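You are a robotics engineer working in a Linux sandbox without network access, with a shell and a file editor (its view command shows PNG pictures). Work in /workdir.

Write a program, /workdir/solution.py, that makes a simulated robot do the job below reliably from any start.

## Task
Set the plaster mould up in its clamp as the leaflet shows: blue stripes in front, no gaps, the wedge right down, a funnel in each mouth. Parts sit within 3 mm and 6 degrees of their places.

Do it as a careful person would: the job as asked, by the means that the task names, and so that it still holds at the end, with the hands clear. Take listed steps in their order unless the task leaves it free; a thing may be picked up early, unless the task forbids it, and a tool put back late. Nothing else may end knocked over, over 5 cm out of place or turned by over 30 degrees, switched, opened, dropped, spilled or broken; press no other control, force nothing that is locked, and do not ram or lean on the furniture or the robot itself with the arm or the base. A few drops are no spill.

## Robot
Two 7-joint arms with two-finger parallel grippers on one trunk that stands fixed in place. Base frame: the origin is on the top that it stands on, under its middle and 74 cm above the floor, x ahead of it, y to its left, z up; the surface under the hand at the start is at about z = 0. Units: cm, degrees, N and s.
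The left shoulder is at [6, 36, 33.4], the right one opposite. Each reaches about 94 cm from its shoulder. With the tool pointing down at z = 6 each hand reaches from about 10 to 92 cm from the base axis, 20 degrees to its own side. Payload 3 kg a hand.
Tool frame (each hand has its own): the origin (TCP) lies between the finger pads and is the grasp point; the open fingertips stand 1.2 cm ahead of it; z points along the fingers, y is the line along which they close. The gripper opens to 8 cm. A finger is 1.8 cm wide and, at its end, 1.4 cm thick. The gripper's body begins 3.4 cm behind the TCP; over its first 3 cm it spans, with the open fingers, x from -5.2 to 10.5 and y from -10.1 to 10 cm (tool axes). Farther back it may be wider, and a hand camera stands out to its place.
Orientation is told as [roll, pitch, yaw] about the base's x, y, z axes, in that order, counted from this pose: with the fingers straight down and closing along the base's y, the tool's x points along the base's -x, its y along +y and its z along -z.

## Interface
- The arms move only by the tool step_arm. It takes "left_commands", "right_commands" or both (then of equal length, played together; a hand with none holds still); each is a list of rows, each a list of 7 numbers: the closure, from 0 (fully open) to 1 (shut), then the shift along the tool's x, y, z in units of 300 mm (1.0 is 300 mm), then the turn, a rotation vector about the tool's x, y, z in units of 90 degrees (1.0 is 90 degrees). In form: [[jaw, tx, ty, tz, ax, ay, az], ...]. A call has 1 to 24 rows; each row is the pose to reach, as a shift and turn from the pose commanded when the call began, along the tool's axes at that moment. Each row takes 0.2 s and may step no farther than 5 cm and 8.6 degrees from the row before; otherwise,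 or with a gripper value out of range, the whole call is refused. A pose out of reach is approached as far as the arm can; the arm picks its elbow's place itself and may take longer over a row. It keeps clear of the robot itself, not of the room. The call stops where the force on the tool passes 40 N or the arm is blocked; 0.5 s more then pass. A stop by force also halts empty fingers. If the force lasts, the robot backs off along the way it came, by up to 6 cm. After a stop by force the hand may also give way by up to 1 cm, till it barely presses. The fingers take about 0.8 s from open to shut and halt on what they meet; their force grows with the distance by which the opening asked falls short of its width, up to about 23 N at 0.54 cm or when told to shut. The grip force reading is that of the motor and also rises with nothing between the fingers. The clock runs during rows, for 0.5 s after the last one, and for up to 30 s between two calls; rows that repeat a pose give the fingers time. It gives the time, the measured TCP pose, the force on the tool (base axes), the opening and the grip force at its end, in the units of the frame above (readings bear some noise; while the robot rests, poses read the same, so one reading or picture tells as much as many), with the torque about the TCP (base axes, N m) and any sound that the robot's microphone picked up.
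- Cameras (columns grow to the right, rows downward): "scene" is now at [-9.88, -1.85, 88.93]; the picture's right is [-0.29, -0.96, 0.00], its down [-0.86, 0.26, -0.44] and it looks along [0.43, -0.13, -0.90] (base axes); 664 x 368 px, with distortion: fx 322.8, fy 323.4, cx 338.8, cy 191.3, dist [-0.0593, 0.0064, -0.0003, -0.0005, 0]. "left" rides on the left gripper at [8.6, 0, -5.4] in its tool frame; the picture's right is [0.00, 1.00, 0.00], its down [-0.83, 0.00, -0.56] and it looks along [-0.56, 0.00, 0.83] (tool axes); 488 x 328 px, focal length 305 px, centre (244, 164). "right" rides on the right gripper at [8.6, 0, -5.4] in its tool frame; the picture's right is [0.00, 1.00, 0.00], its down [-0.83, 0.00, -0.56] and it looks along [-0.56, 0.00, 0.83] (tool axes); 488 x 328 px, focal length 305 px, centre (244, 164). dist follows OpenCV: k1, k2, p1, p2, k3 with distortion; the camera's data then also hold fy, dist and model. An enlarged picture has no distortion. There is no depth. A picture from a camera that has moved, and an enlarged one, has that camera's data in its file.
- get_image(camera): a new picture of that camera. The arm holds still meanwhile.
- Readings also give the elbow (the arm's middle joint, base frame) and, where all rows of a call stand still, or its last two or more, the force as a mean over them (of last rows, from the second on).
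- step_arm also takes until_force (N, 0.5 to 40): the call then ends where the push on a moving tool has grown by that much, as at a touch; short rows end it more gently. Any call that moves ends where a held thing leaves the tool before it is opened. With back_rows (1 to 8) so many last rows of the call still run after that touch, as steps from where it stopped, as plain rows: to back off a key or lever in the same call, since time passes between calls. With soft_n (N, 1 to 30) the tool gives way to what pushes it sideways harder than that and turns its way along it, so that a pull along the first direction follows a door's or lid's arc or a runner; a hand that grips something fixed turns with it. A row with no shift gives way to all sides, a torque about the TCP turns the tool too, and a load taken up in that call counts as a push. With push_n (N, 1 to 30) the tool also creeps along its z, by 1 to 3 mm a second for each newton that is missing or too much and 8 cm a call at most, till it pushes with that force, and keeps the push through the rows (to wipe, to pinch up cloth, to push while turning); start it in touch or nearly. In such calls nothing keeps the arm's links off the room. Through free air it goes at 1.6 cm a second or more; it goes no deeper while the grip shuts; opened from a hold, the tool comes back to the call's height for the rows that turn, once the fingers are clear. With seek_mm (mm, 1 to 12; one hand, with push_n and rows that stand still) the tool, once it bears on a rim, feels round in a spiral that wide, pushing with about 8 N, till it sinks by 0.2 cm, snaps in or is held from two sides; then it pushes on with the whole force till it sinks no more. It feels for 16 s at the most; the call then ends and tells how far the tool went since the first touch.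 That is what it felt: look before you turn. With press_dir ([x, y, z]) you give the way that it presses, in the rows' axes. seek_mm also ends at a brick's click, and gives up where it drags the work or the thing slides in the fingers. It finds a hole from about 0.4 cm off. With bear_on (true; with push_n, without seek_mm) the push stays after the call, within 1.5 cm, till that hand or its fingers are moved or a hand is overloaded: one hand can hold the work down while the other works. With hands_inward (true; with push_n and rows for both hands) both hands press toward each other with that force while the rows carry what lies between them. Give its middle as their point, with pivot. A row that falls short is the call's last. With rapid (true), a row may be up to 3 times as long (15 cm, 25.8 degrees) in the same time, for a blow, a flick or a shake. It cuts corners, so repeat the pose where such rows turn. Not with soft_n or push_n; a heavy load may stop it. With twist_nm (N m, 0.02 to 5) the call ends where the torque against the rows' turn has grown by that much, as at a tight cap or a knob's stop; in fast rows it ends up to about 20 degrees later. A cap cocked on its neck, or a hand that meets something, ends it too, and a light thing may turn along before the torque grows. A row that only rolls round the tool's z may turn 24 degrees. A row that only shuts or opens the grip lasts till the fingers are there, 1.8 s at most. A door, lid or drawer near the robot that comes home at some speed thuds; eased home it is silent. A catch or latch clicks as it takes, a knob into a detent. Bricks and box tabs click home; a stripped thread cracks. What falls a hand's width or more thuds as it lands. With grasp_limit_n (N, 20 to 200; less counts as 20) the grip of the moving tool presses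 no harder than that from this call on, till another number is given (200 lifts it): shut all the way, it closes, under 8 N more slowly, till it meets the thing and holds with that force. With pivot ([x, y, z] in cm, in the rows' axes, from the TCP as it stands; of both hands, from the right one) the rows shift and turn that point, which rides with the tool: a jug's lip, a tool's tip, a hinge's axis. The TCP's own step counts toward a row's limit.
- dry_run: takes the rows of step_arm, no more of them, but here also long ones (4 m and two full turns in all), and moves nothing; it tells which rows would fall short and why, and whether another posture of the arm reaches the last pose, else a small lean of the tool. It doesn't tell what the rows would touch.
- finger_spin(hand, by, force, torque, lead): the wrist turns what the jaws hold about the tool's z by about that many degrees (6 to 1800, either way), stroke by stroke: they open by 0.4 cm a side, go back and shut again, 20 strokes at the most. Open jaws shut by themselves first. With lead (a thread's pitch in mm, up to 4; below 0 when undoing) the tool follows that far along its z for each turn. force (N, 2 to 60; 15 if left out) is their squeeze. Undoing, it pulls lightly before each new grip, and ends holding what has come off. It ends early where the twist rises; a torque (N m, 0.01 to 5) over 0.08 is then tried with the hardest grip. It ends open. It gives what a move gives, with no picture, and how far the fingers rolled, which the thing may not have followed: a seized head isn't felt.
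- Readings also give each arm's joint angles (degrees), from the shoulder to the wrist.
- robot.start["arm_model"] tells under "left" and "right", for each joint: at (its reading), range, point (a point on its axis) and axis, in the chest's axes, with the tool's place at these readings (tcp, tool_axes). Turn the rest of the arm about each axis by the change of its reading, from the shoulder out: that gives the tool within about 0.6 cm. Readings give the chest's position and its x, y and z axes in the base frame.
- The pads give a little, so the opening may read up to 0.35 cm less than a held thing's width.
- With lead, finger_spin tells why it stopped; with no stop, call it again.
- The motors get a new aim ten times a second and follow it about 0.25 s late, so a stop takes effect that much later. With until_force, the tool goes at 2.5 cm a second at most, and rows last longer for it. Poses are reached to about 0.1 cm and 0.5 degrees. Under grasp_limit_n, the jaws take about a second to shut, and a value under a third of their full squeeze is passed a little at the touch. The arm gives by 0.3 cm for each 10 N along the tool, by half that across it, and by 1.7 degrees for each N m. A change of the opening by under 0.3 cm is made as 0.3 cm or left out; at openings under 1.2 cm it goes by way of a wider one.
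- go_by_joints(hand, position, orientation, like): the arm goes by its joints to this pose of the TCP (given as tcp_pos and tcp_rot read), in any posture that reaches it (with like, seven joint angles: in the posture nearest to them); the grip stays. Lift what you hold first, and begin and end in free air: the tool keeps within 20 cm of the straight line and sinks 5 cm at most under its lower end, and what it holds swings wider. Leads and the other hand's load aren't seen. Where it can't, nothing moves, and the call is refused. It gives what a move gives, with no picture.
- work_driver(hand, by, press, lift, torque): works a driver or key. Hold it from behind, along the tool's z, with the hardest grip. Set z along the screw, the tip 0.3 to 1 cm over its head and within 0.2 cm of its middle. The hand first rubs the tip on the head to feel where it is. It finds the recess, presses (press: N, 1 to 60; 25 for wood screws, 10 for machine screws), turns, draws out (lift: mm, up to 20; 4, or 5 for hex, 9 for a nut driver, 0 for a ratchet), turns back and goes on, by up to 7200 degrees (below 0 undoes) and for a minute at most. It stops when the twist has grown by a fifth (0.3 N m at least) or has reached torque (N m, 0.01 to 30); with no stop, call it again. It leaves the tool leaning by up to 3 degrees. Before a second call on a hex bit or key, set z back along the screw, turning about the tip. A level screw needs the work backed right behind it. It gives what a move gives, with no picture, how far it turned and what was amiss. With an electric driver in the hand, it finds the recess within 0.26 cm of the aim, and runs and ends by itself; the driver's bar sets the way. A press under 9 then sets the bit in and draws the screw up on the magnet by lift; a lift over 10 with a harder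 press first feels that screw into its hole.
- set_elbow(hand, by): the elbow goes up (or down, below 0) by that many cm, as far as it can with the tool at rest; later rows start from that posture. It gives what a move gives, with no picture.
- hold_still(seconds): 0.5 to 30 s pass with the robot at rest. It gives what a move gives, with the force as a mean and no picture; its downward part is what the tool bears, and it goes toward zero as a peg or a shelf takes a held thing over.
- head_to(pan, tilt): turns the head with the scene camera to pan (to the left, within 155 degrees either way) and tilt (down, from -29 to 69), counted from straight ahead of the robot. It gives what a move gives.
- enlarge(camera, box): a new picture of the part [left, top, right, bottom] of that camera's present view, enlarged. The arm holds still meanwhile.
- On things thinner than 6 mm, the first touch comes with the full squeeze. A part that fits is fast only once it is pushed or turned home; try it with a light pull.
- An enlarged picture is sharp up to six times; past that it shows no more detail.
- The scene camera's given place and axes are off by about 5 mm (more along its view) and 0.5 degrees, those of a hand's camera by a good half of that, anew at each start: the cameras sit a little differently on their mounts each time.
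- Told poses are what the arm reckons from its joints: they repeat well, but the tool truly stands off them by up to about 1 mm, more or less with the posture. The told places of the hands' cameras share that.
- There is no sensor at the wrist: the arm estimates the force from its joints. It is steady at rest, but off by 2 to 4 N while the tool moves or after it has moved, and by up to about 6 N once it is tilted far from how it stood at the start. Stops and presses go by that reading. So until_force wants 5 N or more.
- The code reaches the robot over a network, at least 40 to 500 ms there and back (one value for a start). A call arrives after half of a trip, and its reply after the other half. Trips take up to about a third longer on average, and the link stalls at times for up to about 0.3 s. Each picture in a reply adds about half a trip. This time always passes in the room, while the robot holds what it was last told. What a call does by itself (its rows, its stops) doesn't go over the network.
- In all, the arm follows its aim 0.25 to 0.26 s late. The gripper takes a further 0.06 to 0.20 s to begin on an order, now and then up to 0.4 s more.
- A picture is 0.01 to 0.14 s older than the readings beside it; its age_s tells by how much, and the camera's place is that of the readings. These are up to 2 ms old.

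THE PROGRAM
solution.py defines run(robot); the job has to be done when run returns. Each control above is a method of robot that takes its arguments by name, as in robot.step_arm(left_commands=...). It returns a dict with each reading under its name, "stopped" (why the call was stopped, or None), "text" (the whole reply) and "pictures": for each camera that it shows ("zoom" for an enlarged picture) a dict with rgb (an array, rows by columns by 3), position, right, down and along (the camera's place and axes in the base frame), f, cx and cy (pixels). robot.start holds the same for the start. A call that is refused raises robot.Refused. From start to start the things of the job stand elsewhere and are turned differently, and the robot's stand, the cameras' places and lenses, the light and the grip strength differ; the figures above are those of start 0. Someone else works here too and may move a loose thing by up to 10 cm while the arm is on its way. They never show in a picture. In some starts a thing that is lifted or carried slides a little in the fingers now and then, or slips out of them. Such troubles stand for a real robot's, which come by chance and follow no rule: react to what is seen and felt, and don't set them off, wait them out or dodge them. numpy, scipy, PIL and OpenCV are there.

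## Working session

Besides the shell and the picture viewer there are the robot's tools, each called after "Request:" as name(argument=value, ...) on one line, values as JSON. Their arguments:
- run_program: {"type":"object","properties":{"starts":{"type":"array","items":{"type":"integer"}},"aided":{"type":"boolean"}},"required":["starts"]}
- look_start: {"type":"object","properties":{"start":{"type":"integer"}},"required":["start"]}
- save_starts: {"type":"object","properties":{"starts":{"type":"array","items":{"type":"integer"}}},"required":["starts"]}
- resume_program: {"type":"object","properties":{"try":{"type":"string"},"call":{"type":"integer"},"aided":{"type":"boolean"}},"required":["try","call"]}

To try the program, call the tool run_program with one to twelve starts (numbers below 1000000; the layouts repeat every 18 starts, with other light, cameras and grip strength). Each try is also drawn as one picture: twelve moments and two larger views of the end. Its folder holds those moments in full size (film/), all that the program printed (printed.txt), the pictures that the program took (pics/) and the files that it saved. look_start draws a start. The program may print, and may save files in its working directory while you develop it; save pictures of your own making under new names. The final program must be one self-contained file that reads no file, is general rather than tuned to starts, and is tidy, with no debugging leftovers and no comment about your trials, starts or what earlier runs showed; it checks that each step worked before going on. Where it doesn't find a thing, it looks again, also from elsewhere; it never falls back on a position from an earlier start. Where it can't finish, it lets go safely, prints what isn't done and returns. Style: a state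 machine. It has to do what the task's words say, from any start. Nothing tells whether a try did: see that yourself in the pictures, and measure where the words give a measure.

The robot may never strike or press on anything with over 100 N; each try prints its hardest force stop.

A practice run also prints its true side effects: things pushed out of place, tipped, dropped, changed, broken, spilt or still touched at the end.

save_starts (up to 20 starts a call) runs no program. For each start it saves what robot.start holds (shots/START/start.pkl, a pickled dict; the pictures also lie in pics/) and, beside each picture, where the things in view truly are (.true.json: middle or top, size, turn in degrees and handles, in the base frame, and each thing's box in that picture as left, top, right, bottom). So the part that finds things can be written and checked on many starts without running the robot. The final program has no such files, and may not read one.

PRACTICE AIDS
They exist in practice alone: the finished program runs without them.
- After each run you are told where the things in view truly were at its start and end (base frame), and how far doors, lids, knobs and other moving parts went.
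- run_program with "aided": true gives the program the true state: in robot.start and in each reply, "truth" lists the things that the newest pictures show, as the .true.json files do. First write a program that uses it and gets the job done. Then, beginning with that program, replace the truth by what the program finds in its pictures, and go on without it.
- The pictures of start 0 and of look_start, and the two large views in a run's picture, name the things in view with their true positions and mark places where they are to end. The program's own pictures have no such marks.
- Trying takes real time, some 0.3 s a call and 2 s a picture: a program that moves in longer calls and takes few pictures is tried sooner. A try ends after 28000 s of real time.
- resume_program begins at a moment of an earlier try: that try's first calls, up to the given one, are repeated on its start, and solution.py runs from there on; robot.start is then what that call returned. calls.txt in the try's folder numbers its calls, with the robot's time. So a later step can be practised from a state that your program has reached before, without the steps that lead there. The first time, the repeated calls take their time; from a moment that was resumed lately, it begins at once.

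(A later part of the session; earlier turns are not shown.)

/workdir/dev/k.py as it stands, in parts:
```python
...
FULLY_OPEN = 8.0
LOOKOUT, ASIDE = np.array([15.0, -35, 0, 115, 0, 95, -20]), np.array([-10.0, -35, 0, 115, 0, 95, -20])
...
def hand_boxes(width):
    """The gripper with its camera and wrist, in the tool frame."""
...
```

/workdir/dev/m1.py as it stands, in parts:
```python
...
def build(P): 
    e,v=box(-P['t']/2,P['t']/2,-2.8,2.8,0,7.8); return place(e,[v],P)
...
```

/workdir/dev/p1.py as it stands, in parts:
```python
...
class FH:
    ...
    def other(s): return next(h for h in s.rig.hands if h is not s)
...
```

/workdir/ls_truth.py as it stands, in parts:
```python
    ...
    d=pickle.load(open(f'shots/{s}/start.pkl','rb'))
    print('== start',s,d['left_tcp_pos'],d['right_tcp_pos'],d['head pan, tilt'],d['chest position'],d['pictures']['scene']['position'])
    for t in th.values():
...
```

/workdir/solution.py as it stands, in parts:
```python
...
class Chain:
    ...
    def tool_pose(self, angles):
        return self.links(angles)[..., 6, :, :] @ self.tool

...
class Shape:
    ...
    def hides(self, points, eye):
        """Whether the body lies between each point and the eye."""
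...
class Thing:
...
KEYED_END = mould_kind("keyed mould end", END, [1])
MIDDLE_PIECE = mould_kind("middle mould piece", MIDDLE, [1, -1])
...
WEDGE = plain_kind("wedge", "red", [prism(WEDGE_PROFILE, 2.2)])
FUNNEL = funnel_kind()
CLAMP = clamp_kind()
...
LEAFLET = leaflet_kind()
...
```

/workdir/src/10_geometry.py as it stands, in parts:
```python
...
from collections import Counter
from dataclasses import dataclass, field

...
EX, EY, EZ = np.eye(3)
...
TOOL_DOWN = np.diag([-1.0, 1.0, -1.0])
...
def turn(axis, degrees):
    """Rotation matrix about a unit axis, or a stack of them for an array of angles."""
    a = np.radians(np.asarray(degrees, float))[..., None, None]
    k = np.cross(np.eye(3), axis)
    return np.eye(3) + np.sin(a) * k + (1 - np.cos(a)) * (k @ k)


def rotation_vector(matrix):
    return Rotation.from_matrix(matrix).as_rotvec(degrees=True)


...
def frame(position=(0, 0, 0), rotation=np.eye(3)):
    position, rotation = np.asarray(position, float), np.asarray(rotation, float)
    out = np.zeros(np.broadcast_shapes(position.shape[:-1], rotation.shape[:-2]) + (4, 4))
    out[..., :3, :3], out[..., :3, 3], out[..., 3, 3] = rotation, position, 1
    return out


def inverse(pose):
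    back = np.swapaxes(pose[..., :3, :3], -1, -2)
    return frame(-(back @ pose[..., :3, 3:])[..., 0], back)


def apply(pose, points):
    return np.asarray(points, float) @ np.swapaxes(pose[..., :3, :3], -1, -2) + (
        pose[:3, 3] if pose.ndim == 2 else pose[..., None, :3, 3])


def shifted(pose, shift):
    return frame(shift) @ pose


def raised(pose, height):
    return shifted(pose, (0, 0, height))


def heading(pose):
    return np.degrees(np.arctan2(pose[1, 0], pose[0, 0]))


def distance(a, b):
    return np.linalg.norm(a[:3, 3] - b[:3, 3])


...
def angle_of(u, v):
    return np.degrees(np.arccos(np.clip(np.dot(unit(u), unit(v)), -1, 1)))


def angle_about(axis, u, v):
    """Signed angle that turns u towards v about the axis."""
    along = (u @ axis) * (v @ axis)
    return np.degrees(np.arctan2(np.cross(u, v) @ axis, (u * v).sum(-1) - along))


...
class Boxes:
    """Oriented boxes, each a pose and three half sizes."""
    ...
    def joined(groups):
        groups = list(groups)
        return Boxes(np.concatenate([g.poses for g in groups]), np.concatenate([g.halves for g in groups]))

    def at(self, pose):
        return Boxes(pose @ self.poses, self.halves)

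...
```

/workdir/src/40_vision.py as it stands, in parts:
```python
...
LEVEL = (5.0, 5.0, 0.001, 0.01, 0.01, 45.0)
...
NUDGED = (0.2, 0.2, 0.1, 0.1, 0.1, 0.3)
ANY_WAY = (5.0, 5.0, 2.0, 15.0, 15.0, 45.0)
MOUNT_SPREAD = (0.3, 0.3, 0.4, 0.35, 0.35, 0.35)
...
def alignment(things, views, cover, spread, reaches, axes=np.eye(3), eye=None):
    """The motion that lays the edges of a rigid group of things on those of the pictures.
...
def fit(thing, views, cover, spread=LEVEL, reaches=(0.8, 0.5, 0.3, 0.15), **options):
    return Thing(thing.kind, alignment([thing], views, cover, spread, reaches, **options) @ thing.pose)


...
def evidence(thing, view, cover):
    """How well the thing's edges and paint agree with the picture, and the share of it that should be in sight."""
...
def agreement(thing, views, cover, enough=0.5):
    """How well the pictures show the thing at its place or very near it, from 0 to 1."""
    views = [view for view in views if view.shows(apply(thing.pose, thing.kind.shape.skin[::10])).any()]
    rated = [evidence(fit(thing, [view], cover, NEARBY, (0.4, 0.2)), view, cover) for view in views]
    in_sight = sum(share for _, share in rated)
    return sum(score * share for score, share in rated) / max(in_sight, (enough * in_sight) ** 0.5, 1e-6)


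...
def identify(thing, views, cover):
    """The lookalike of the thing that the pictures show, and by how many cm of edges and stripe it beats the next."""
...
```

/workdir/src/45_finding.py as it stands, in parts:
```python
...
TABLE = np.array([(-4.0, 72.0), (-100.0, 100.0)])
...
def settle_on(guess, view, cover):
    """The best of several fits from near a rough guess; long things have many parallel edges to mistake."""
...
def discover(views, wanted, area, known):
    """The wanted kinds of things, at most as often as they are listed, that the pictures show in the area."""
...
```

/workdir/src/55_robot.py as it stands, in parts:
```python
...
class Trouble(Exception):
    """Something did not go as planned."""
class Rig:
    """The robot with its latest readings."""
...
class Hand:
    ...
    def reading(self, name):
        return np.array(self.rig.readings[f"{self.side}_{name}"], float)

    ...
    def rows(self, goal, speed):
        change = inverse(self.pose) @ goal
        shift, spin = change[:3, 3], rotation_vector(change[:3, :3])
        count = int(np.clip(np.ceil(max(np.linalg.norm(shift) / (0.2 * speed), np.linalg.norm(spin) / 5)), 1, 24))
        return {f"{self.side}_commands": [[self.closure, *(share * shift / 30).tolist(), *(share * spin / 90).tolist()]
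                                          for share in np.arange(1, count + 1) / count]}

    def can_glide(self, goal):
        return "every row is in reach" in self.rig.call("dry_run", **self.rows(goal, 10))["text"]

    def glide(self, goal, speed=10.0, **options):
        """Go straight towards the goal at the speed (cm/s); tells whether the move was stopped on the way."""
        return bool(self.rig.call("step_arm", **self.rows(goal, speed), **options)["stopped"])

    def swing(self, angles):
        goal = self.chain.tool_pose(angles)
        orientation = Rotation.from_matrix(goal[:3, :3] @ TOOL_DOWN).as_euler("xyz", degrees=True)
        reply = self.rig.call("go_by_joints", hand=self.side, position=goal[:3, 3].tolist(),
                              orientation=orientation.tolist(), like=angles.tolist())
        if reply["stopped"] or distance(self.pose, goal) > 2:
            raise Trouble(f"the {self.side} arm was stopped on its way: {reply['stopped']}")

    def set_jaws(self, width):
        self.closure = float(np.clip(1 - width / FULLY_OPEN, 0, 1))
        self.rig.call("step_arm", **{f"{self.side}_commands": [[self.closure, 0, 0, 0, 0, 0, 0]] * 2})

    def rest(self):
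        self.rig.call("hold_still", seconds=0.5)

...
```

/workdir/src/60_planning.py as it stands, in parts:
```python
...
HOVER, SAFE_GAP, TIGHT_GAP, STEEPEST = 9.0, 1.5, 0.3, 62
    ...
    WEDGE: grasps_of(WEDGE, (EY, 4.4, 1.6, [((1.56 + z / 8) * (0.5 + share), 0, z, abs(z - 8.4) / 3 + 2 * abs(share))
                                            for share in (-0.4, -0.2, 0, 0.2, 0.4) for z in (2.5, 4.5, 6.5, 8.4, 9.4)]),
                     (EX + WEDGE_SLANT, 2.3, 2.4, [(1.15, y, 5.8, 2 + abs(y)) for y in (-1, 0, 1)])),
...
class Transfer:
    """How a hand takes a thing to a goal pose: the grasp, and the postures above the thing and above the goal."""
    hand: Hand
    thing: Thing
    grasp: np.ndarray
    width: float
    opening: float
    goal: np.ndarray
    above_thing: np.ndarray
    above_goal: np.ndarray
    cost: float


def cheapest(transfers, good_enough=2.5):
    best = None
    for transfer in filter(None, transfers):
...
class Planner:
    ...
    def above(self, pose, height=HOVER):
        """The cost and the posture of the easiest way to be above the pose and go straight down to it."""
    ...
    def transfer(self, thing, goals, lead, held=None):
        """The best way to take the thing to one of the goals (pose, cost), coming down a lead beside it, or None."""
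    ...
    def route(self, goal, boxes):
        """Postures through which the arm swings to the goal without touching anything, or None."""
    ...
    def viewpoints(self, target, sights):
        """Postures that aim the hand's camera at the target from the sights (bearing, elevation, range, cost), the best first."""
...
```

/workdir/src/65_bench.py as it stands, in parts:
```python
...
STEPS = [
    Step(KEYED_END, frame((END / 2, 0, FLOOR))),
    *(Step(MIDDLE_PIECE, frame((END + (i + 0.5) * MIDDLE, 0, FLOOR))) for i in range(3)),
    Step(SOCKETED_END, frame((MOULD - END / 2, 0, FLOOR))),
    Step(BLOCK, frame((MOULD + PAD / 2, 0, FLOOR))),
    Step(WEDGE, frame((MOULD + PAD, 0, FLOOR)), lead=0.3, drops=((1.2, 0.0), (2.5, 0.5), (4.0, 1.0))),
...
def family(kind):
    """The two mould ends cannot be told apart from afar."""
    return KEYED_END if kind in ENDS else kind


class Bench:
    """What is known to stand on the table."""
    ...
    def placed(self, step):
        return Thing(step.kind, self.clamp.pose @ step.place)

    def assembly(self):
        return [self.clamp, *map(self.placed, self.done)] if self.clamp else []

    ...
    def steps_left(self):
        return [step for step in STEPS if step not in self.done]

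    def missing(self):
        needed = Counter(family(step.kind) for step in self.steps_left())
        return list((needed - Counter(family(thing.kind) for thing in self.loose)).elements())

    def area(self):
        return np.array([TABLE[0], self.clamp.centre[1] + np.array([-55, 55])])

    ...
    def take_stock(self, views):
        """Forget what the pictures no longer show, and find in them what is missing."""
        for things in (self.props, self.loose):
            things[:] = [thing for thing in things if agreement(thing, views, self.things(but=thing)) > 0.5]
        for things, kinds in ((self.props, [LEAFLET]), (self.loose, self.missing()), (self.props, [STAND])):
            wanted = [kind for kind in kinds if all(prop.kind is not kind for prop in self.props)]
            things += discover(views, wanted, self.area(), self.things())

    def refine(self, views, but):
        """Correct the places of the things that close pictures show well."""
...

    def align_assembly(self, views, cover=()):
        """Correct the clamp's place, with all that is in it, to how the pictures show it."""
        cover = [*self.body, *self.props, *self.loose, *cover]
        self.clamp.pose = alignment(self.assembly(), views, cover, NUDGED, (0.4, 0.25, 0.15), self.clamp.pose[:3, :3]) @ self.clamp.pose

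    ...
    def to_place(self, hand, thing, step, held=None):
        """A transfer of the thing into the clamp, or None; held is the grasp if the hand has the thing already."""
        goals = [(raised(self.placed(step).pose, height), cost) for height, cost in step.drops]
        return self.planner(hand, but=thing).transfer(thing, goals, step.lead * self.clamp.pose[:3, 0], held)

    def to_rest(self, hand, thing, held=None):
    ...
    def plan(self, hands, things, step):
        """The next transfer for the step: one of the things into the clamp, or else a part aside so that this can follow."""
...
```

```bash
cd /workdir && sed -i 's/for z in (2.5, 4.5, 6.5, 8.4, 9.4)/for z in (1.4, 3.0, 4.7, 6.5, 8.4, 9.3, 10.1)/' src/60_planning.py && cat > src/70_job.py <<'E'
# ---------------------------------------------------------------- the job as a state machine

MOST_TROUBLES, MOST_MOVES = 14, 40
CALIBRATION_SIGHTS = ((0, 85, 42), (100, 60, 27), (180, 55, 28), (260, 60, 27))
SEARCHES = (((-10, 24), (-10, 0), (-10, -24)), ((-22, -36), (0, -30), (-22, 0), (0, 30), (-22, 36)))


def sights_near(bearing, elevation, reach):
    return [(bearing + b, min(90, elevation + e), reach + r, abs(b) / 20 + e / 10 + r / 6)
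            for b in (0, -20, 20, -40, 40) for e in (0, 10, 20) for r in (0, 6)]


class Job:
    """Each state is a method that does its part, checks it and returns the next state."""

    def __init__(self, robot):
        self.rig = Rig(robot)
        self.bench = Bench(self.rig)
        self.step = self.move = None
        self.holding, self.examined, self.fresh_views = False, set(), []
        self.troubles = self.moves = 0

    def run(self):
        state = self.survey
        while state:
            try:
                state = state()
            except Trouble as trouble:
                print(f"Trouble: {trouble}.")
                self.troubles += 1
                state = self.recover if self.troubles <= MOST_TROUBLES else self.give_up

    # ---- getting about and looking

    def swing(self, hand, posture):
        """Take the hand, with what it holds, to the posture on a free way."""
        boxes, held = hand_boxes(hand.width), self.move.thing if self.holding and hand is self.move.hand else None
        if held:
            boxes = Boxes.joined([boxes, held.kind.boxes.at(inverse(self.move.grasp))])
        if np.abs(hand.angles - posture).max() > 1:
            stops = self.bench.planner(hand, held, hand.other.angles).route(posture, boxes)
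            if stops is None:
                raise Trouble(f"there is no free way for the {hand.side} arm")
            for stop in stops:
                hand.swing(stop)

    def park(self, hand):
        if distance(hand.pose, hand.chain.tool_pose(ASIDE)) > 3:
            self.swing(hand, ASIDE)

    def view_of(self, hand, target, sights):
        """A picture of the target from the best of the sights that the hand can get to, or None."""
        self.park(hand.other)
        for posture in self.bench.planner(hand).viewpoints(target, sights)[:3]:
            with suppress(Trouble):
                self.swing(hand, posture)
                return hand.look()
        return None

    def calibrate(self, hand):
        """Learn how the hand's camera sits, from pictures of the clamp on all sides."""
        if hand.eye.calibrated:
            return
        bench, clamp = self.bench, self.bench.clamp
        views = list(filter(None, (self.view_of(hand, clamp.centre, sights_near(*sight)) for sight in CALIBRATION_SIGHTS)))
        cover = bench.body + bench.props + bench.loose
        if views and not bench.done:
            clamp.pose = settle_on(clamp, views[0], cover)[1].pose
        clamp.pose = alignment(bench.assembly(), views, cover, LEVEL, (1.0, 0.8, 0.6, 0.4, 0.3, 0.15), eye=hand.eye) @ clamp.pose
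        if len(views) < 2 or agreement(clamp, views, bench.things(but=clamp)) < 0.5:
            hand.eye.mount = np.zeros(6)
            raise Trouble(f"the {hand.side} camera does not make out the clamp")
        hand.eye.calibrated = True

    def handier(self, point):
        """Both hands, first the one for which the point lies at the easier distance."""
        return sorted(self.rig.hands, key=lambda hand: abs(np.linalg.norm(point[:2] - hand.chain.shoulder[:2]) - 42))

    def find_clamp(self):
        for pan in self.rig.robot.start["head pan, tilt"][0] + np.array([0, -35, 35]):
            overview = self.rig.overview(pan)
            for self.bench.clamp in discover([overview], [CLAMP], TABLE, self.bench.things()):
                self.bench.props = discover([overview], [LEAFLET], self.bench.area(), self.bench.things())
                return overview
        raise Trouble("the clamp is not to be seen")

    # ---- states

    def survey(self):
        """Find the clamp and all loose things, from the head and then from above with the hands."""
        bench, self.bench.surveyed = self.bench, False
        for hand in self.rig.hands:
            self.swing(hand, LOOKOUT)
        overview = self.rig.overview(angle_about(EZ, EX, bench.clamp.centre + 10 * EX)) if bench.clamp else self.find_clamp()
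        views, self.fresh_views = [overview, *self.fresh_views], []
        for offsets in SEARCHES:
            for x, y in offsets:
                target = bench.clamp.centre * (1, 1, 0) + (x, y, 2)
                hand = self.handier(target)[0]
                self.calibrate(hand)
                views += filter(None, [self.view_of(hand, target, [(b, e, 42, (90 - e) / 10) for b in range(0, 360, 45) for e in (75, 88)])])
            if not overview.eye.calibrated:
                fit(bench.clamp, [overview], bench.body, FIXED, (1.6, 1.2, 0.8, 0.5, 0.3, 0.15), eye=overview.eye)
                overview.eye.calibrated = True
            bench.take_stock(views)
            if not bench.missing():
                break
        bench.surveyed = True
        return self.choose

    def choose(self):
        """Plan the next transfer; a thing is examined before it is taken."""
        bench = self.bench
        if not bench.steps_left():
            return self.inspect
        self.step = step = bench.steps_left()[0]
        things = [thing for thing in bench.loose if thing.kind is step.kind or (
            family(thing.kind) is family(step.kind) and thing not in self.examined)]
        if not things:
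            raise Trouble(f"no {step.kind.name} is to be seen")
        self.move = bench.plan(self.rig.hands, things, step)
        if self.move is None:
            raise Trouble(f"there is no way to take the {step.kind.name}")
        return self.approach if self.move.thing in self.examined else self.examine

    def examine(self):
        """Look at the thing from close by until its place and its way round are certain."""
        thing, bench, views, bearings = self.move.thing, self.bench, [], []
        for hand in (self.move.hand,) * 4 + (self.move.hand.other,) * 2:
            self.calibrate(hand)
            cover = bench.things(but=thing)
            view = self.view_of(hand, thing.centre, close_sights(thing, cover, views))
            if view is None:
                continue
            views.append(view)
            self.fresh_views = views
            if len(views) == 1:
                thing.pose = relocate(thing, view, cover).pose
            found, margin = identify(fit(thing, views, cover, ANY_WAY), views, cover)
            if agreement(found, views, cover) < 0.55:
                bench.loose.remove(thing)
                raise Trouble(f"the {thing.kind.name} is not where it was seen")
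            thing.kind, thing.pose = found.kind, settled(found)
            if len(views) > 1 and margin > 3.5:
                bench.refine(views, but=thing)
                self.examined.add(thing)
                self.fresh_views = []
                return self.choose
        raise Trouble(f"the pictures do not show which way round the {thing.kind.name} is")

    def approach(self):
        """Bring the open jaws round the thing, looking on the way whether it is still there."""
        move, hand, thing = self.move, self.move.hand, self.move.thing
        self.moves += 1
        if self.moves > MOST_MOVES:
            return self.give_up
        self.calibrate(hand)
        self.park(hand.other)
        self.swing(hand, move.above_thing)
        hand.set_jaws(move.opening)
        self.examined.discard(thing)
        for height, limit in ((HOVER, 1.0), (0.0, 0.5)):
            if not hand.reach(raised(thing.pose @ move.grasp, height)):
                raise Trouble(f"the hand met something on its way to the {thing.kind.name}")
            view, cover = hand.look(), self.bench.things(but=thing)
            found = fit(thing, [view], cover, LEVEL if thing.kind is not FUNNEL else UNTURNED, (0.6, 0.4, 0.2))
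            if agreement(found, [view], cover, enough=0.2) < 0.45 or mismatch(found, thing) > limit:
                self.fresh_views = [view]
                raise Trouble(f"the {thing.kind.name} has been moved")
            thing.pose = found.pose
        hand.reach(thing.pose @ move.grasp)
        return self.grip

    def grip(self):
        move, hand = self.move, self.move.hand
        hand.set_jaws(0)
        if abs(hand.width - move.width) > 0.6:
            raise Trouble(f"the jaws did not close on the {move.thing.kind.name}")
        self.holding = True
        if not hand.reach(raised(hand.pose, 2.5), force=15):
            self.holding = False
            raise Trouble(f"the {move.thing.kind.name} does not come free")
        hand.glide(raised(hand.pose, HOVER - 2.5))
        return self.carry

    def check_hold(self):
        """See how the thing now sits in the jaws; returns the picture."""
        move, hand, thing = self.move, self.move.hand, self.move.thing
        view = hand.look()
        if abs(hand.width - move.width) > 0.7:
            raise Trouble(f"the {thing.kind.name} slipped from the jaws")
        thing.pose = hand.pose @ inverse(move.grasp)
        thing.pose = held_pose(thing, view, hand.pose)
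        move.grasp = inverse(thing.pose) @ hand.pose
        return view

    def carry(self):
        self.check_hold()
        self.swing(self.move.hand, self.move.above_goal)
        return self.lower if self.move.final else self.put_aside

    def put_aside(self):
        move, hand = self.move, self.move.hand
        self.check_hold()
        hand.reach(raised(move.goal @ move.grasp, 1.5))
        hand.reach(raised(move.goal @ move.grasp, -0.5), speed=1.0)
        move.thing.pose = move.goal
        self.let_go()
        return self.examine

    def lower(self):
        """Bring the part down into the clamp, aiming anew from two heights."""
        move, hand, bench, step = self.move, self.move.hand, self.bench, self.step
        in_clamp = inverse(bench.clamp.pose) @ move.goal
        for height in (2.3, 0.0):
            view = self.check_hold()
            bench.align_assembly([view], move.thing)
            move.goal = bench.clamp.pose @ in_clamp
            beside = shifted(move.goal @ move.grasp, step.lead * bench.clamp.pose[:3, 0])
            if not hand.reach(raised(beside, hand.pose[2, 3] - beside[2, 3])) or height and not hand.reach(raised(beside, height)):
                raise Trouble(f"the {step.kind.name} met something on its way down")
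        if step.kind is WEDGE:
            hand.reach(shifted(move.goal @ move.grasp, 0.1 * bench.clamp.pose[:3, 0]), speed=1.0)
            return self.release
        hand.reach(raised(beside, -0.3), speed=0.8)
        if hand.pose[2, 3] > beside[2, 3] + 0.3:
            raise Trouble(f"the {step.kind.name} does not go down into its place")
        return self.slide if step.lead else self.release

    def slide(self):
        """Push the part to the left until it bears on its neighbour."""
        hand, left = self.move.hand, -self.bench.clamp.pose[:3, 0]
        hand.ease()
        hand.reach(shifted(hand.pose, (self.step.lead + 0.6) * left), speed=0.4, force=12)
        hand.ease()
        return self.release

    def let_go(self):
        self.move.hand.set_jaws(self.move.opening)
        self.holding = False
        self.move.hand.glide(raised(self.move.hand.pose, HOVER))

    def release(self):
        self.move.thing.pose = self.move.goal
        self.let_go()
        return self.press if self.step.kind is WEDGE else self.verify

    def press(self):
        """Push the wedge right down with the shut fingers."""
        hand, bench, wedge = self.move.hand, self.bench, self.move.thing
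        top = bench.placed(self.step).pose @ frame((1.4, 0, 10.4 + 1.2))
        poses = [top @ frame(rotation=turn(EZ, yaw) @ TOOL_DOWN) for yaw in (0, 180)]
        planner = bench.planner(hand, but=wedge)
        (_, posture), pose = min(((planner.above(pose), pose) for pose in poses), key=lambda pair: pair[0][0])
        if posture is None:
            raise Trouble("the top of the wedge is out of reach")
        self.swing(hand, posture)
        hand.set_jaws(0)
        hand.reach(raised(pose, -1.0), speed=1.5, force=10)
        hand.push(25)
        hand.glide(raised(pose, HOVER))
        hand.set_jaws(FULLY_OPEN)
        return self.verify

    def verify(self):
        """Measure where the part has come to sit."""
        bench, thing, step = self.bench, self.move.thing, self.step
        view = self.move.hand.look()
        bench.align_assembly([view], thing)
        found = fit(bench.placed(step), [view], bench.things(but=thing), ANY_WAY)
        if not in_place(found, bench.placed(step)) or agreement(found, [view], bench.things(but=thing)) < 0.4:
            thing.pose = found.pose
            raise Trouble(f"the {step.kind.name} does not sit in its place")
        bench.loose.remove(thing)
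        bench.done.append(step)
        return self.choose

    def inspect(self):
        return self.finish

    def recover(self):
        """Get the hand clear, with what it may still hold, and start again from a survey."""
        return self.give_up

    def finish(self):
        for hand in self.rig.hands:
            self.park(hand)

    def give_up(self):
        print("Not done:", ", ".join(step.kind.name for step in self.bench.steps_left()))


def run(robot):
    Job(robot).run()
E
python3 - <<'E'
p='src/10_geometry.py'; s=open(p).read()
s=s.replace("from dataclasses","from contextlib import suppress\nfrom dataclasses")
open(p,'w').write(s)
p='src/40_vision.py'; s=open(p).read()
s=s.replace("ANY_WAY = (","UNTURNED = (5.0, 5.0, 0.001, 0.01, 0.01, 0.01)\nFIXED = (0.001,) * 6\nIN_JAWS = (1.0, 0.1, 1.0, 1.0, 15.0, 1.0)\nANY_WAY = (")
open(p,'w').write(s)
p='src/45_finding.py'; s=open(p).read()
s+='''

def relocate(thing, view, cover):
    """The thing as a first close picture shows it, which may be a little off the place where it was seen from afar."""
    starts = [Thing(thing.kind, shifted(thing.pose, (x, y, 0))) for x, y in ((0, 0), (1, 0), (-1, 0), (0, 1), (0, -1))]
    return max((settle_on(start, view, cover) for start in starts), key=lambda pair: pair[0])[1]


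def settled(thing):
    """The thing's pose, with a funnel turned about its own axis so that its y is level."""
    if thing.kind is not FUNNEL:
        return thing.pose
    up = thing.pose[2, :3]
    return thing.pose @ frame(rotation=turn(EZ, np.degrees(np.arctan2(up[1], up[0])) if abs(up[2]) < 0.98 else 0))


def held_pose(thing, view, tool):
    """Where a thing is in the jaws; it may have slid or turned between the pads since it was last seen."""
    def attempt(shift, degrees):
        start = Thing(thing.kind, tool @ frame(shift, turn(EY, degrees)) @ inverse(tool) @ thing.pose)
        found = fit(start, [view], (), IN_JAWS, (0.5, 0.3, 0.15, 0.08), axes=tool[:3, :3])
        return evidence(found, view, ())[0], found.pose

    score, pose = attempt((0, 0, 0), 0)
    if score < 0.7:
        slides = itertools.product((-0.6, 0, 0.6), (0,), (-0.6, 0, 0.6, 1.2))
        score, pose = max((attempt(*start) for start in itertools.product(slides, (-20, -10, 0, 10, 20))), key=lambda pair: pair[0])
    return pose if score > 0.4 else thing.pose


def mismatch(thing, other):
    """The farthest that a point of the thing is from the same point of the other; a funnel may be turned about its axis."""
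    points = np.array([(0, 0, 0), (0, 0, 4.0)]) if thing.kind is FUNNEL else thing.kind.shape.corners
    return np.linalg.norm(apply(thing.pose, points) - apply(other.pose, points), axis=1).max()


def in_place(thing, place):
    return mismatch(thing, place) < 0.4


def close_sights(thing, cover, earlier):
    """Sights for examining a thing: from the side, unhidden, showing two faces, and unlike the earlier views."""
    sights, facing = [], heading(thing.pose @ frame(rotation=turn(EZ, 90)))
    for bearing, elevation, reach in itertools.product(facing + np.arange(15, 360, 30), (42, 54, 66), (21, 27)):
        direction = turn(EZ, bearing) @ turn(EY, -elevation) @ EX
        points, eye = apply(thing.pose, thing.kind.shape.skin[::20]), thing.centre + reach * direction
        hidden = np.any([o.kind.shape.hides(apply(inverse(o.pose), points), apply(inverse(o.pose), eye)) for o in cover], 0).mean()
        alike = sum(max(0, 50 - angle_of(direction, view.pose[:3, 3] - thing.centre)) / 12 for view in earlier)
        askew = abs(abs(np.cos(np.radians(bearing - facing))) - 0.8)
        sights.append((bearing, elevation, reach, 5 * hidden + alike + 2 * askew + abs(elevation - 48) / 15 + (reach - 21) / 10))
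    return sorted(sights, key=lambda sight: sight[3])
'''
open(p,'w').write(s)
p='src/55_robot.py'; s=open(p).read()
i=s.index("    def can_glide("); j=s.index("    def swing(")
s=s[:i]+'''    def glide(self, goal, speed=8.0, **options):
        """Go straight towards the goal at the speed (cm/s); tells whether nothing stopped the move."""
        return not self.rig.call("step_arm", **self.rows(goal, speed), **options)["stopped"]

    def reach(self, goal, speed=2.5, force=8):
        """Go straight towards the goal until something pushes back; tells whether the tool got there."""
        return self.glide(goal, speed, until_force=force) and distance(self.pose, goal) < 0.5

    def ease(self):
        """Take the load off the tool by giving way to it."""
        self.rest()

    def push(self, force):
        self.rig.call("step_arm", **{f"{self.side}_commands": [[self.closure, 0, 0, 0, 0, 0, 0]] * 10}, push_n=force)

'''+s[j:]
open(p,'w').write(s)
p='src/60_planning.py'; s=open(p).read()
s=s.replace("    cost: float\n\n\ndef cheapest","    cost: float\n    final: bool = False\n\n\ndef cheapest")
open(p,'w').write(s)
p='src/65_bench.py'; s=open(p).read()
s=s.replace('''        return self.planner(hand, but=thing).transfer(thing, goals, step.lead * self.clamp.pose[:3, 0], held)
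''','''        transfer = self.planner(hand, but=thing).transfer(thing, goals, step.lead * self.clamp.pose[:3, 0], held)
        return transfer and replace(transfer, final=True)
''')
s=s.replace('''    def align_assembly(self, views, cover=()):''','''    def align_assembly(self, views):''').replace("cover = [*self.body, *self.props, *self.loose, *cover]","cover = self.body + self.props + self.loose")
open(p,'w').write(s)
p='src/70_job.py'; s=open(p).read()
s=s.replace("align_assembly([view], move.thing)","align_assembly([view])").replace("align_assembly([view], thing)","align_assembly([view])")
open(p,'w').write(s)
E
sed -i 's/from dataclasses import dataclass, field/from dataclasses import dataclass, field, replace/' src/10_geometry.py
cat > dev/debug.py <<'E'
import time as _t, pickle as _p, traceback as _tb
np.set_printoptions(precision=2,suppress=True,linewidth=200)
_F=open('log.txt','w'); _N=[0,0]; _J=[None]; _VIEWS=[]; _TR=[None]
def L(*a): print(*a,file=_F,flush=True)
_print=print
def print(*a,**k):
    _print(*a,**k)
    if 'file' not in k: _print('!!',*a,file=_F,flush=True)
_call=Rig.call
def call(self,c,**a):
    _N[0]+=1
    try: r=_call(self,c,**a)
    except Trouble as e: L('  REFUSED',_N[0],e); raise
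    if r.get('truth'): _TR[0]=r['truth']
    if c in('step_arm','go_by_joints'):
        h=a.get('hand') or ('left' if 'left_commands' in a else 'right'); o={k:v for k,v in a.items() if k in('until_force','push_n','soft_n')}
        d='' if c!='step_arm' else np.array(a[h+'_commands'][-1][1:4])*30
        dq=np.abs(np.array(a['like'])-r[h+'_joint angles']).max().round() if 'like' in a else ''
        L(f"  #{_N[0]} t{r['clock']:.0f} {c[:4]} {h[0]} {d}{dq} {o or ''} p{r[h+'_tcp_pos']} r{r[h+'_tcp_rot']} F{r[h+'_force']} w{r[h+'_gripper_width']} {r['stopped'] or ''}", r['text'][:300].replace('\n','|') if r['stopped'] and _N[1]<0 else '')
    return r
Rig.call=call
_look=Hand.look
def look(self):
    v=_look(self); v.n=_N[0]; _VIEWS.append(v); v.truth=_TR[0]; L(f"  #{_N[0]} look F{self.reading('force')} p{self.reading('tcp_pos')}"); return v
Hand.look=look
def rel(t):
    b=_J[0].bench; T=inverse(b.clamp.pose)@t.pose
    return f"{t.kind.name[:6]}{T[:3,3]}{Rotation.from_matrix(T[:3,:3]).as_euler('xyz',degrees=True).round(1)}"
def vs_truth(t):
    c=[x for x in _TR[0] or [] if np.linalg.norm(t.centre-x['centre'])<3]
    if not c: return ''
    x=min(c,key=lambda x:np.linalg.norm(t.centre-x['centre'])); e=t.centre+(0.15*t.pose[:3,0] if t.kind in(KEYED_END,MIDDLE_PIECE) else 0)-x['centre']
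    return f" ERR{e} dyaw{(heading(t.pose)-x['yaw']+180)%360-180:.1f} {x['name'][:6]} tilt{x['tilt']}"
def _wrap(name):
    f=getattr(Job,name)
    def g(self,*a):
        _J[0]=self; t0=_t.time()
        if name not in('check_hold','calibrate'): L(f'== {name} #{_N[0]}')
        g0=self.move.grasp if self.move else None; c0=self.bench.clamp.pose if self.bench.clamp else None
        was=a[0].eye.calibrated if name=='calibrate' else False
        try: r=f(self,*a)
        finally:
            for v in _VIEWS:
                if not hasattr(v,'things'): v.things=[(t.kind.name,t.pose) for t in self.bench.things()[3:]]; v.state=name; v.mount=v.eye.mount
        m=self.move
        if name=='calibrate' and not was: L('  mount',a[0].side,a[0].eye.mount,'clamp',self.bench.clamp.pose[:3,3],round(heading(self.bench.clamp.pose),2))
        if name=='survey':
            for t in self.bench.props+self.bench.loose: L('  ',rel(t))
        if name=='choose' and m: L(f"  {_t.time()-t0:.0f}s step{STEPS.index(self.step)} {m.hand.side} {rel(m.thing)} final={m.final} cost{m.cost:.1f} grasp{m.grasp[:3,3]} z{m.grasp[:3,2]} x{m.grasp[:3,0]}")
        if name in('examine','approach'): L('  ',rel(m.thing),vs_truth(m.thing))
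        if name=='check_hold': d=g0@frame(); d=inverse(m.grasp)@g0; L('   hold d',d[:3,3],rotation_vector(d[:3,:3]).round(1),vs_truth(m.thing))
        if name in('lower','verify'): L('   clamp',self.bench.clamp.pose[:3,3],round(heading(self.bench.clamp.pose),2))
        return r
    setattr(Job,name,g)
for _n in 'survey choose examine approach grip carry put_aside lower slide release press verify inspect recover finish give_up check_hold calibrate'.split(): _wrap(_n)
def _logged(name,fmt):
    f=globals()[name]
    def g(*a,**k):
        r=f(*a,**k); s=fmt(a,r)
        if s: L('   ',name,s)
        return r
    globals()[name]=g
import sys as _s
_logged('identify',lambda a,r:f'{r[0].kind.name} margin {r[1]:.1f}')
_logged('agreement',lambda a,r:f'{a[0].kind.name} {r:.2f}' if _s._getframe(2).f_code.co_name in('examine','approach','verify','calibrate','inspect') else '')
_logged('in_place',lambda a,r:f'{rel(a[0])} {mismatch(*a):.2f} {vs_truth(a[0])}')
_run=run
def run(robot):
    t0=_t.time()
    try: _run(robot)
    except Exception: print(_tb.format_exc()[-900:])
    finally:
        _p.dump([dict(n=v.n,jpg=cv2.imencode('.jpg',v.image[:,:,::-1].clip(0,255),[1,95])[1],told=v.told,focal=v.focal,middle=v.middle,size=v.size,balls=v.robot_balls,mount=getattr(v,'mount',v.eye.mount),table=v.eye.table,things=getattr(v,'things',[]),state=getattr(v,'state',''),truth=v.truth) for v in _VIEWS],open('views.pkl','wb'))
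        j=_J[0]; _print(f'calls {_N[0]} done {len(j.bench.done)} troubles {j.troubles} moves {j.moves} real {_t.time()-t0:.0f}s')
E
python3 dev/build.py dev/debug.py && python3 -c "import ast;ast.parse(open('solution.py').read())"
```

```text
(no output)
```

Request:
run_program(starts=[10], aided=true)

```text
start 10: the program ran to its end; ended at 374 s after 226 calls; force stops 0; side effects: gm last is still touched; picture: runs/012_start10/film.png
truly, at the start (base frame, cm): keyed mould end middle [20.6, 21.5, 3.9], turned 164.0 degrees; middle mould piece middle [36.1, -27.9, 3.9], turned 103.0 degrees; middle mould piece middle [29.6, 20.4, 3.9], turned -140.0 degrees; middle mould piece middle [46.8, -25.2, 3.9], turned 160.0 degrees; socketed mould end middle [38.2, 21.1, 3.9], turned -163.0 degrees; pressure block middle [23.9, -27.8, 3.5], turned -109.0 degrees; red wedge middle [26.1, -15.6, 5.7], turned -76.0 degrees; slip funnel middle [21.4, 2.7, 2.9], turned -76.0 degrees; slip funnel middle [22.6, -1.8, 2.9], turned -76.0 degrees; slip funnel middle [23.7, -6.3, 2.9], turned -76.0 degrees; slip funnel middle [24.8, -10.7, 2.9], turned -76.0 degrees; leaflet middle [63.2, -2.5, 13.3], turned -92.0 degrees; large fountain dish middle [34.5, 49.5, 1.3], turned -90.0 degrees; middle fountain dish middle [48.5, 54.5, 1.3], turned -90.0 degrees; bud spout middle [26.5, 58.0, 1.9], turned 90.0 degrees
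truly, at the end (base frame, cm): keyed mould end middle [39.6, 3.9, 5.1], turned -90.0 degrees; middle mould piece middle [39.6, -8.1, 5.1], turned -90.0 degrees; middle mould piece middle [39.5, 0.3, 5.1], turned -90.0 degrees; middle mould piece middle [39.5, -3.9, 5.1], turned -90.0 degrees; socketed mould end middle [39.5, -11.9, 7.5], turned -90.0 degrees; pressure block middle [23.9, -27.8, 3.5], turned -109.0 degrees; red wedge middle [26.1, -15.6, 5.7], turned -76.0 degrees; slip funnel middle [21.4, 2.7, 2.9], turned -76.0 degrees; slip funnel middle [22.6, -1.8, 2.9], turned -76.0 degrees; slip funnel middle [23.7, -6.3, 2.9], turned -76.0 degrees; slip funnel middle [24.8, -10.7, 2.9], turned -76.0 degrees; funnel stand middle [23.7, -6.3, 1.1], turned -76.0 degrees; leaflet middle [63.2, -2.5, 13.3], turned -92.0 degrees
Trouble: the socketed mould end met something on its way down.
Not done: socketed mould end, pressure block, wedge, funnel, funnel, funnel, funnel
[ WARN:0@359.926] global loadsave.cpp:1617 imencodeWithMetadata Unsupported depth image for selected encoder is fallbacked to CV_8U.
calls 226 done 4 troubles 1 moves 5 real 358s
```

```bash
cd /workdir && grep -v "look F" runs/012_start10/log.txt | cut -c1-175 | sed -n '1,75p'; echo ...; tail -22 runs/012_start10/log.txt | cut -c1-200
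```

```text
== survey #0
  #1 t2 go_b l 0.0  p[40.34, 26.74, 58.97] r[1.8, -4.9, -35.1] F[2.4, -0.1, -0.3] w7.99  
  #2 t4 go_b r 1.0  p[40.32, -26.81, 59.0] r[-1.8, -4.8, 35.1] F[0.2, 0.0, 1.1] w7.99  
  #15 t16 go_b r 1.0  p[41.05, -42.23, 58.96] r[-1.7, -4.6, 9.9] F[0.2, -0.3, 1.1] w7.99  
  #16 t18 go_b l 1.0  p[37.89, -6.24, 36.25] r[0.1, 29.0, 180.0] F[-0.5, -0.8, 1.0] w7.99  
  #19 t23 go_b l 3.0  p[38.21, -0.99, 20.68] r[0.1, 4.1, -79.8] F[0.8, -1.4, 1.0] w7.99  
  #22 t27 go_b l 9.0  p[31.78, -6.17, 20.98] r[0.0, -1.0, 0.1] F[2.6, 0.0, 1.1] w7.99  
  #25 t30 go_b l 2.0  p[36.45, -10.77, 20.71] r[-0.1, 4.2, 60.2] F[2.4, 0.5, 0.0] w7.99  
    agreement clamp 0.90
  mount left [ 0.16 -0.05  0.09  0.14 -0.39 -0.03] clamp [39.54  5.77 -0.11] -90.22
  #28 t35 go_b l 1.0  p[32.09, 17.84, 34.83] r[0.1, 32.0, 0.1] F[3.5, -0.9, 2.9] w7.99  
  #31 t39 go_b l 1.0  p[41.06, 42.21, 59.02] r[1.6, -4.6, -10.2] F[1.9, 1.7, 0.0] w7.99  
  #32 t42 go_b r 0.0  p[38.21, -5.87, 36.68] r[0.1, 29.3, -179.8] F[-0.4, -0.4, 0.5] w7.99  
  #35 t49 go_b r 3.0  p[36.81, -1.36, 21.16] r[0.1, 4.2, -60.0] F[-1.8, -1.4, 0.7] w7.99  
  #38 t53 go_b r 2.0  p[32.14, -5.94, 21.42] r[0.2, -1.0, 0.0] F[0.3, -0.4, 0.5] w7.99  
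  #41 t57 go_b r 1.0  p[38.59, -11.19, 21.14] r[0.1, 3.9, 79.8] F[-1.9, -0.8, 0.8] w7.99  
    agreement clamp 0.89
  mount right [ 0.01 -0.14  0.15 -0.19  0.23 -0.62] clamp [39.46  5.71  0.09] -89.79
  #44 t62 go_b r 7.0  p[31.56, -3.8, 34.81] r[-0.3, 31.8, 44.7] F[-1.4, 1.3, 0.3] w7.99  
  #47 t65 go_b r 0.0  p[31.58, -27.96, 34.83] r[0.3, 32.0, 45.1] F[-1.5, -0.3, 1.1] w7.99  
   leafle[ 7.98 13.27 -0.2 ][-1.5  0.1 -3.1]
   funnel[ 11.76 -15.8    0.15][   0.    -0.3 -165.8]
   keyed [-15.95 -18.68   0.02][  -0.1   -0.2 -107.1]
   middle[-14.87  -9.66  -0.01][  0.3  -0.  130.4]
   pressu[ 33.52 -15.5   -0.16][  0.2  -0.1 159.5]
   keyed [-15.51  -1.25  -0.03][  0.2   0.1 106.1]
   middle[30.8   7.48 -0.22][  -0.1   -0.2 -109.9]
   middle[33.67 -3.41 -0.2 ][   0.1   -0.2 -166.6]
   funnel[  7.4  -16.99   0.83][ 0.2  0.2 75.5]
   funnel[ 11.86 -15.9    0.82][ 0.2  0.2 87.3]
   funnel[  3.02 -18.03   0.85][ 0.2  0.2 89.1]
   wedge[ 19.91 -13.63   0.38][-0.1  0.2 13.3]
   funnel[ 16.43 -14.64   0.8 ][  0.3   0.  121.5]
== choose #49
  1s step0 right keyed [-15.95 -18.68   0.02][  -0.1   -0.2 -107.1] final=True cost1.9 grasp[0.5 0.  6.3] z[ 0.  0. -1.] x[ 1. -0.  0.]
== examine #49
  #50 t92 go_b r 2.0  p[22.36, 18.49, 15.8] r[0.3, -1.7, 118.3] F[-1.1, -0.6, -0.8] w7.99  
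    identify keyed mould end margin 4.0
    agreement keyed mould end 1.00
  #53 t98 go_b r 2.0  p[26.03, 24.44, 15.1] r[-0.1, -14.1, -151.1] F[-2.0, -1.6, 0.1] w7.99  
    identify keyed mould end margin 8.0
    agreement keyed mould end 0.96
   keyed [-16.04 -18.7    0.19][  -0.3   -0.1 -106.1]  ERR[-0.05  0.21  0.17] dyaw0.1 keyed  tilt0
== choose #55
  1s step0 right keyed [-16.04 -18.7    0.19][  -0.3   -0.1 -106.1] final=True cost2.4 grasp[0.5 0.  6.3] z[ 0.  0. -1.] x[ 1. -0.  0.]
== approach #55
  #56 t107 go_b r 1.0  p[36.75, 0.62, 46.79] r[0.0, 0.1, -39.0] F[-2.3, -0.5, -0.7] w7.99  
  #57 t109 go_b r 2.0  p[20.15, 21.76, 15.46] r[0.1, -0.3, -16.0] F[0.4, -1.8, 1.0] w7.99  
  #58 t110 step r [0 0 0]  p[20.16, 21.75, 15.46] r[0.2, -0.2, -16.0] F[0.4, -1.8, 0.9] w7.59  
  #59 t111 step r [-0.03  0.06 -0.01] {'until_force': 8} p[20.27, 21.87, 15.5] r[0.2, -0.2, -16.0] F[-0.3, -2.0, 0.6] w7.59  
    agreement keyed mould end 0.91
  #62 t117 step r [ 0.1  -0.17  9.02] {'until_force': 8} p[20.14, 21.75, 6.45] r[0.1, -0.2, -15.5] F[-2.2, -1.3, 1.2] w7.59  
    agreement keyed mould end 0.99
  #65 t119 step r [-0.04 -0.05  0.01] {'until_force': 8} p[20.13, 21.66, 6.45] r[0.2, -0.2, -16.0] F[-1.4, -1.1, 0.0] w7.59  
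   keyed [-15.94 -18.73   0.19][  -0.3   -0.1 -106.2]  ERR[-0.09  0.11  0.17] dyaw0.0 keyed  tilt0
== grip #65
  #66 t121 step r [0 0 0]  p[20.12, 21.67, 6.45] r[0.1, -0.2, -16.0] F[-1.4, -1.0, 0.2] w5.61  
  #67 t122 step r [-0.01  0.   -2.5 ] {'until_force': 15} p[20.1, 21.65, 8.92] r[0.1, -0.2, -16.0] F[-0.6, -1.9, -2.0] w5.61  
  #68 t124 step r [-0.02  0.01 -6.5 ]  p[20.18, 21.66, 15.46] r[0.1, -0.2, -16.0] F[-2.2, -1.7, -2.2] w5.61  
== carry #68
   hold d [-0.02  0.05 -0.11] [-0.1  0.5 -0.3]  ERR[-0.17  0.11  0.24] dyaw0.3 keyed  tilt0
  #71 t130 go_b r 4.0  p[39.47, 2.95, 16.59] r[-0.4, 0.2, 90.1] F[-2.2, 0.2, -0.2] w5.61  
== lower #71
   hold d [-0.19 -0.01 -0.  ] [0.  0.3 0.2]  ERR[-0.07  0.09  0.2 ] dyaw0.2 keyed  tilt1
  #74 t132 step r [ 0.22 -0.05  0.  ] {'until_force': 8} p[39.55, 2.72, 16.59] r[-0.1, -0.7, 90.1] F[-1.4, -1.9, -1.5] w5.61  
  #75 t135 step r [0.05 0.05 6.82] {'until_force': 8} p[39.44, 2.69, 9.79] r[0.0, -0.6, 90.0] F[0.4, -0.4, -2.5] w5.61  
   hold d [-0.01 -0.03  0.02] [0.  0.2 0.1]  ERR[-0.02  0.05  0.28] dyaw0.1 keyed  tilt0
  #78 t138 step r [-0.05 -0.09  0.  ] {'until_force': 8} p[39.5, 2.81, 9.73] r[0.0, -0.6, 90.1] F[-2.1, 0.6, 0.3] w5.61  
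  #79 t142 step r [0.09 0.02 2.52] {'until_force': 8} p[39.56, 2.78, 7.64] r[-0.2, -0.9, 90.0] F[-1.8, -1.2, 1.0] w5.61 stopped in row 16 (right hand): the force on the tool c
   clamp [39.48  5.74  0.1 ] -89.85
== slide #79
  #81 t147 step r [-1.4   0.    0.03] {'until_force': 12} p[39.54, 3.47, 7.62] r[-0.2, -0.9, 90.0] F[-0.4, -0.5, 0.5] w5.61 stopped in row 16 (right hand): the force on the to
== release #82
  #83 t149 step r [0 0 0]  p[39.55, 3.47, 7.62] r[-0.2, -0.9, 90.0] F[-0.3, -0.2, 0.9] w7.59  
  #84 t151 step r [-0.14 -0.03 -9.  ]  p[39.52, 3.42, 16.65] r[-0.3, -0.9, 90.0] F[-1.3, -0.9, -0.6] w7.59  
...
  #213 t354 step l [ 0.02 -0.01 -0.04] {'until_force': 8} p[37.73, 21.09, 5.74] r[-0.3, -0.4, -163.5] F[3.1, -1.2, 0.2] w7.59  
   socket[-15.48  -1.47   0.06][  0.1  -0.3 -73.3]  ERR[-0.02  0.12 -0.03] dyaw-0.5 socket tilt0
== grip #213
  #214 t355 step l [0 0 0]  p[37.72, 21.08, 5.73] r[-0.3, -0.3, -163.5] F[3.0, -1.4, 0.6] w5.61  
  #215 t357 step l [-0.01 -0.01 -2.5 ] {'until_force': 15} p[37.73, 21.08, 8.18] r[-0.3, -0.4, -163.5] F[3.4, -0.7, -0.8] w5.61  
  #216 t359 step l [-0.05 -0.03 -6.5 ]  p[37.72, 21.12, 14.73] r[-0.3, -0.4, -163.5] F[2.9, -0.2, -0.7] w5.61  
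== carry #216
  #218 look F[ 2.8  0.2 -0.6] p[37.72 21.11 14.7 ]
   hold d [-0.01 -0.05  0.05] [-0.4  0.5  0.1]  ERR[-0.02  0.1  -0.05] dyaw-0.6 socket tilt0
  #219 t363 go_b l 2.0  p[39.46, -12.71, 15.8] r[0.3, -0.1, -90.5] F[3.7, -0.1, 0.5] w5.61  
== lower #219
  #221 look F[ 4.1 -0.3  0.6] p[ 39.48 -12.68  15.82]
   hold d [ 0.08  0.11 -0.04] [ 0. -0.  0.]  ERR[0.07 0.11 0.02] dyaw-0.6 socket tilt1
  #222 t366 step l [-0.06  0.07  0.  ] {'until_force': 8} p[39.65, -12.68, 15.75] r[-0.6, -0.6, -89.6] F[3.5, 0.1, 0.1] w5.61  
  #223 t369 step l [ 0.01 -0.03  6.53] {'until_force': 8} p[39.54, -12.77, 9.24] r[-0.5, -0.4, -90.2] F[2.7, -0.5, 0.0] w5.61  
  #225 look F[ 2.8 -0.7 -0.1] p[ 39.54 -12.76   9.26]
   hold d [-0.09 -0.03 -0.83] [ -0.4 -75.7   0.4]  ERR[ 0.09 -2.16  1.68] dyaw-0.6 socket tilt0
  #226 t374 step l [ 0.84  0.05 -0.01] {'until_force': 8} p[39.5, -12.42, 9.28] r[-0.6, 40.6, -90.5] F[1.9, -3.0, -1.3] w5.61 stopped in row 11 (left hand): the force on the tool changed by as much as
!! Trouble: the socketed mould end met something on its way down.
== recover #226
== give_up #226
!! Not done: socketed mould end, pressure block, wedge, funnel, funnel, funnel, funnel
```

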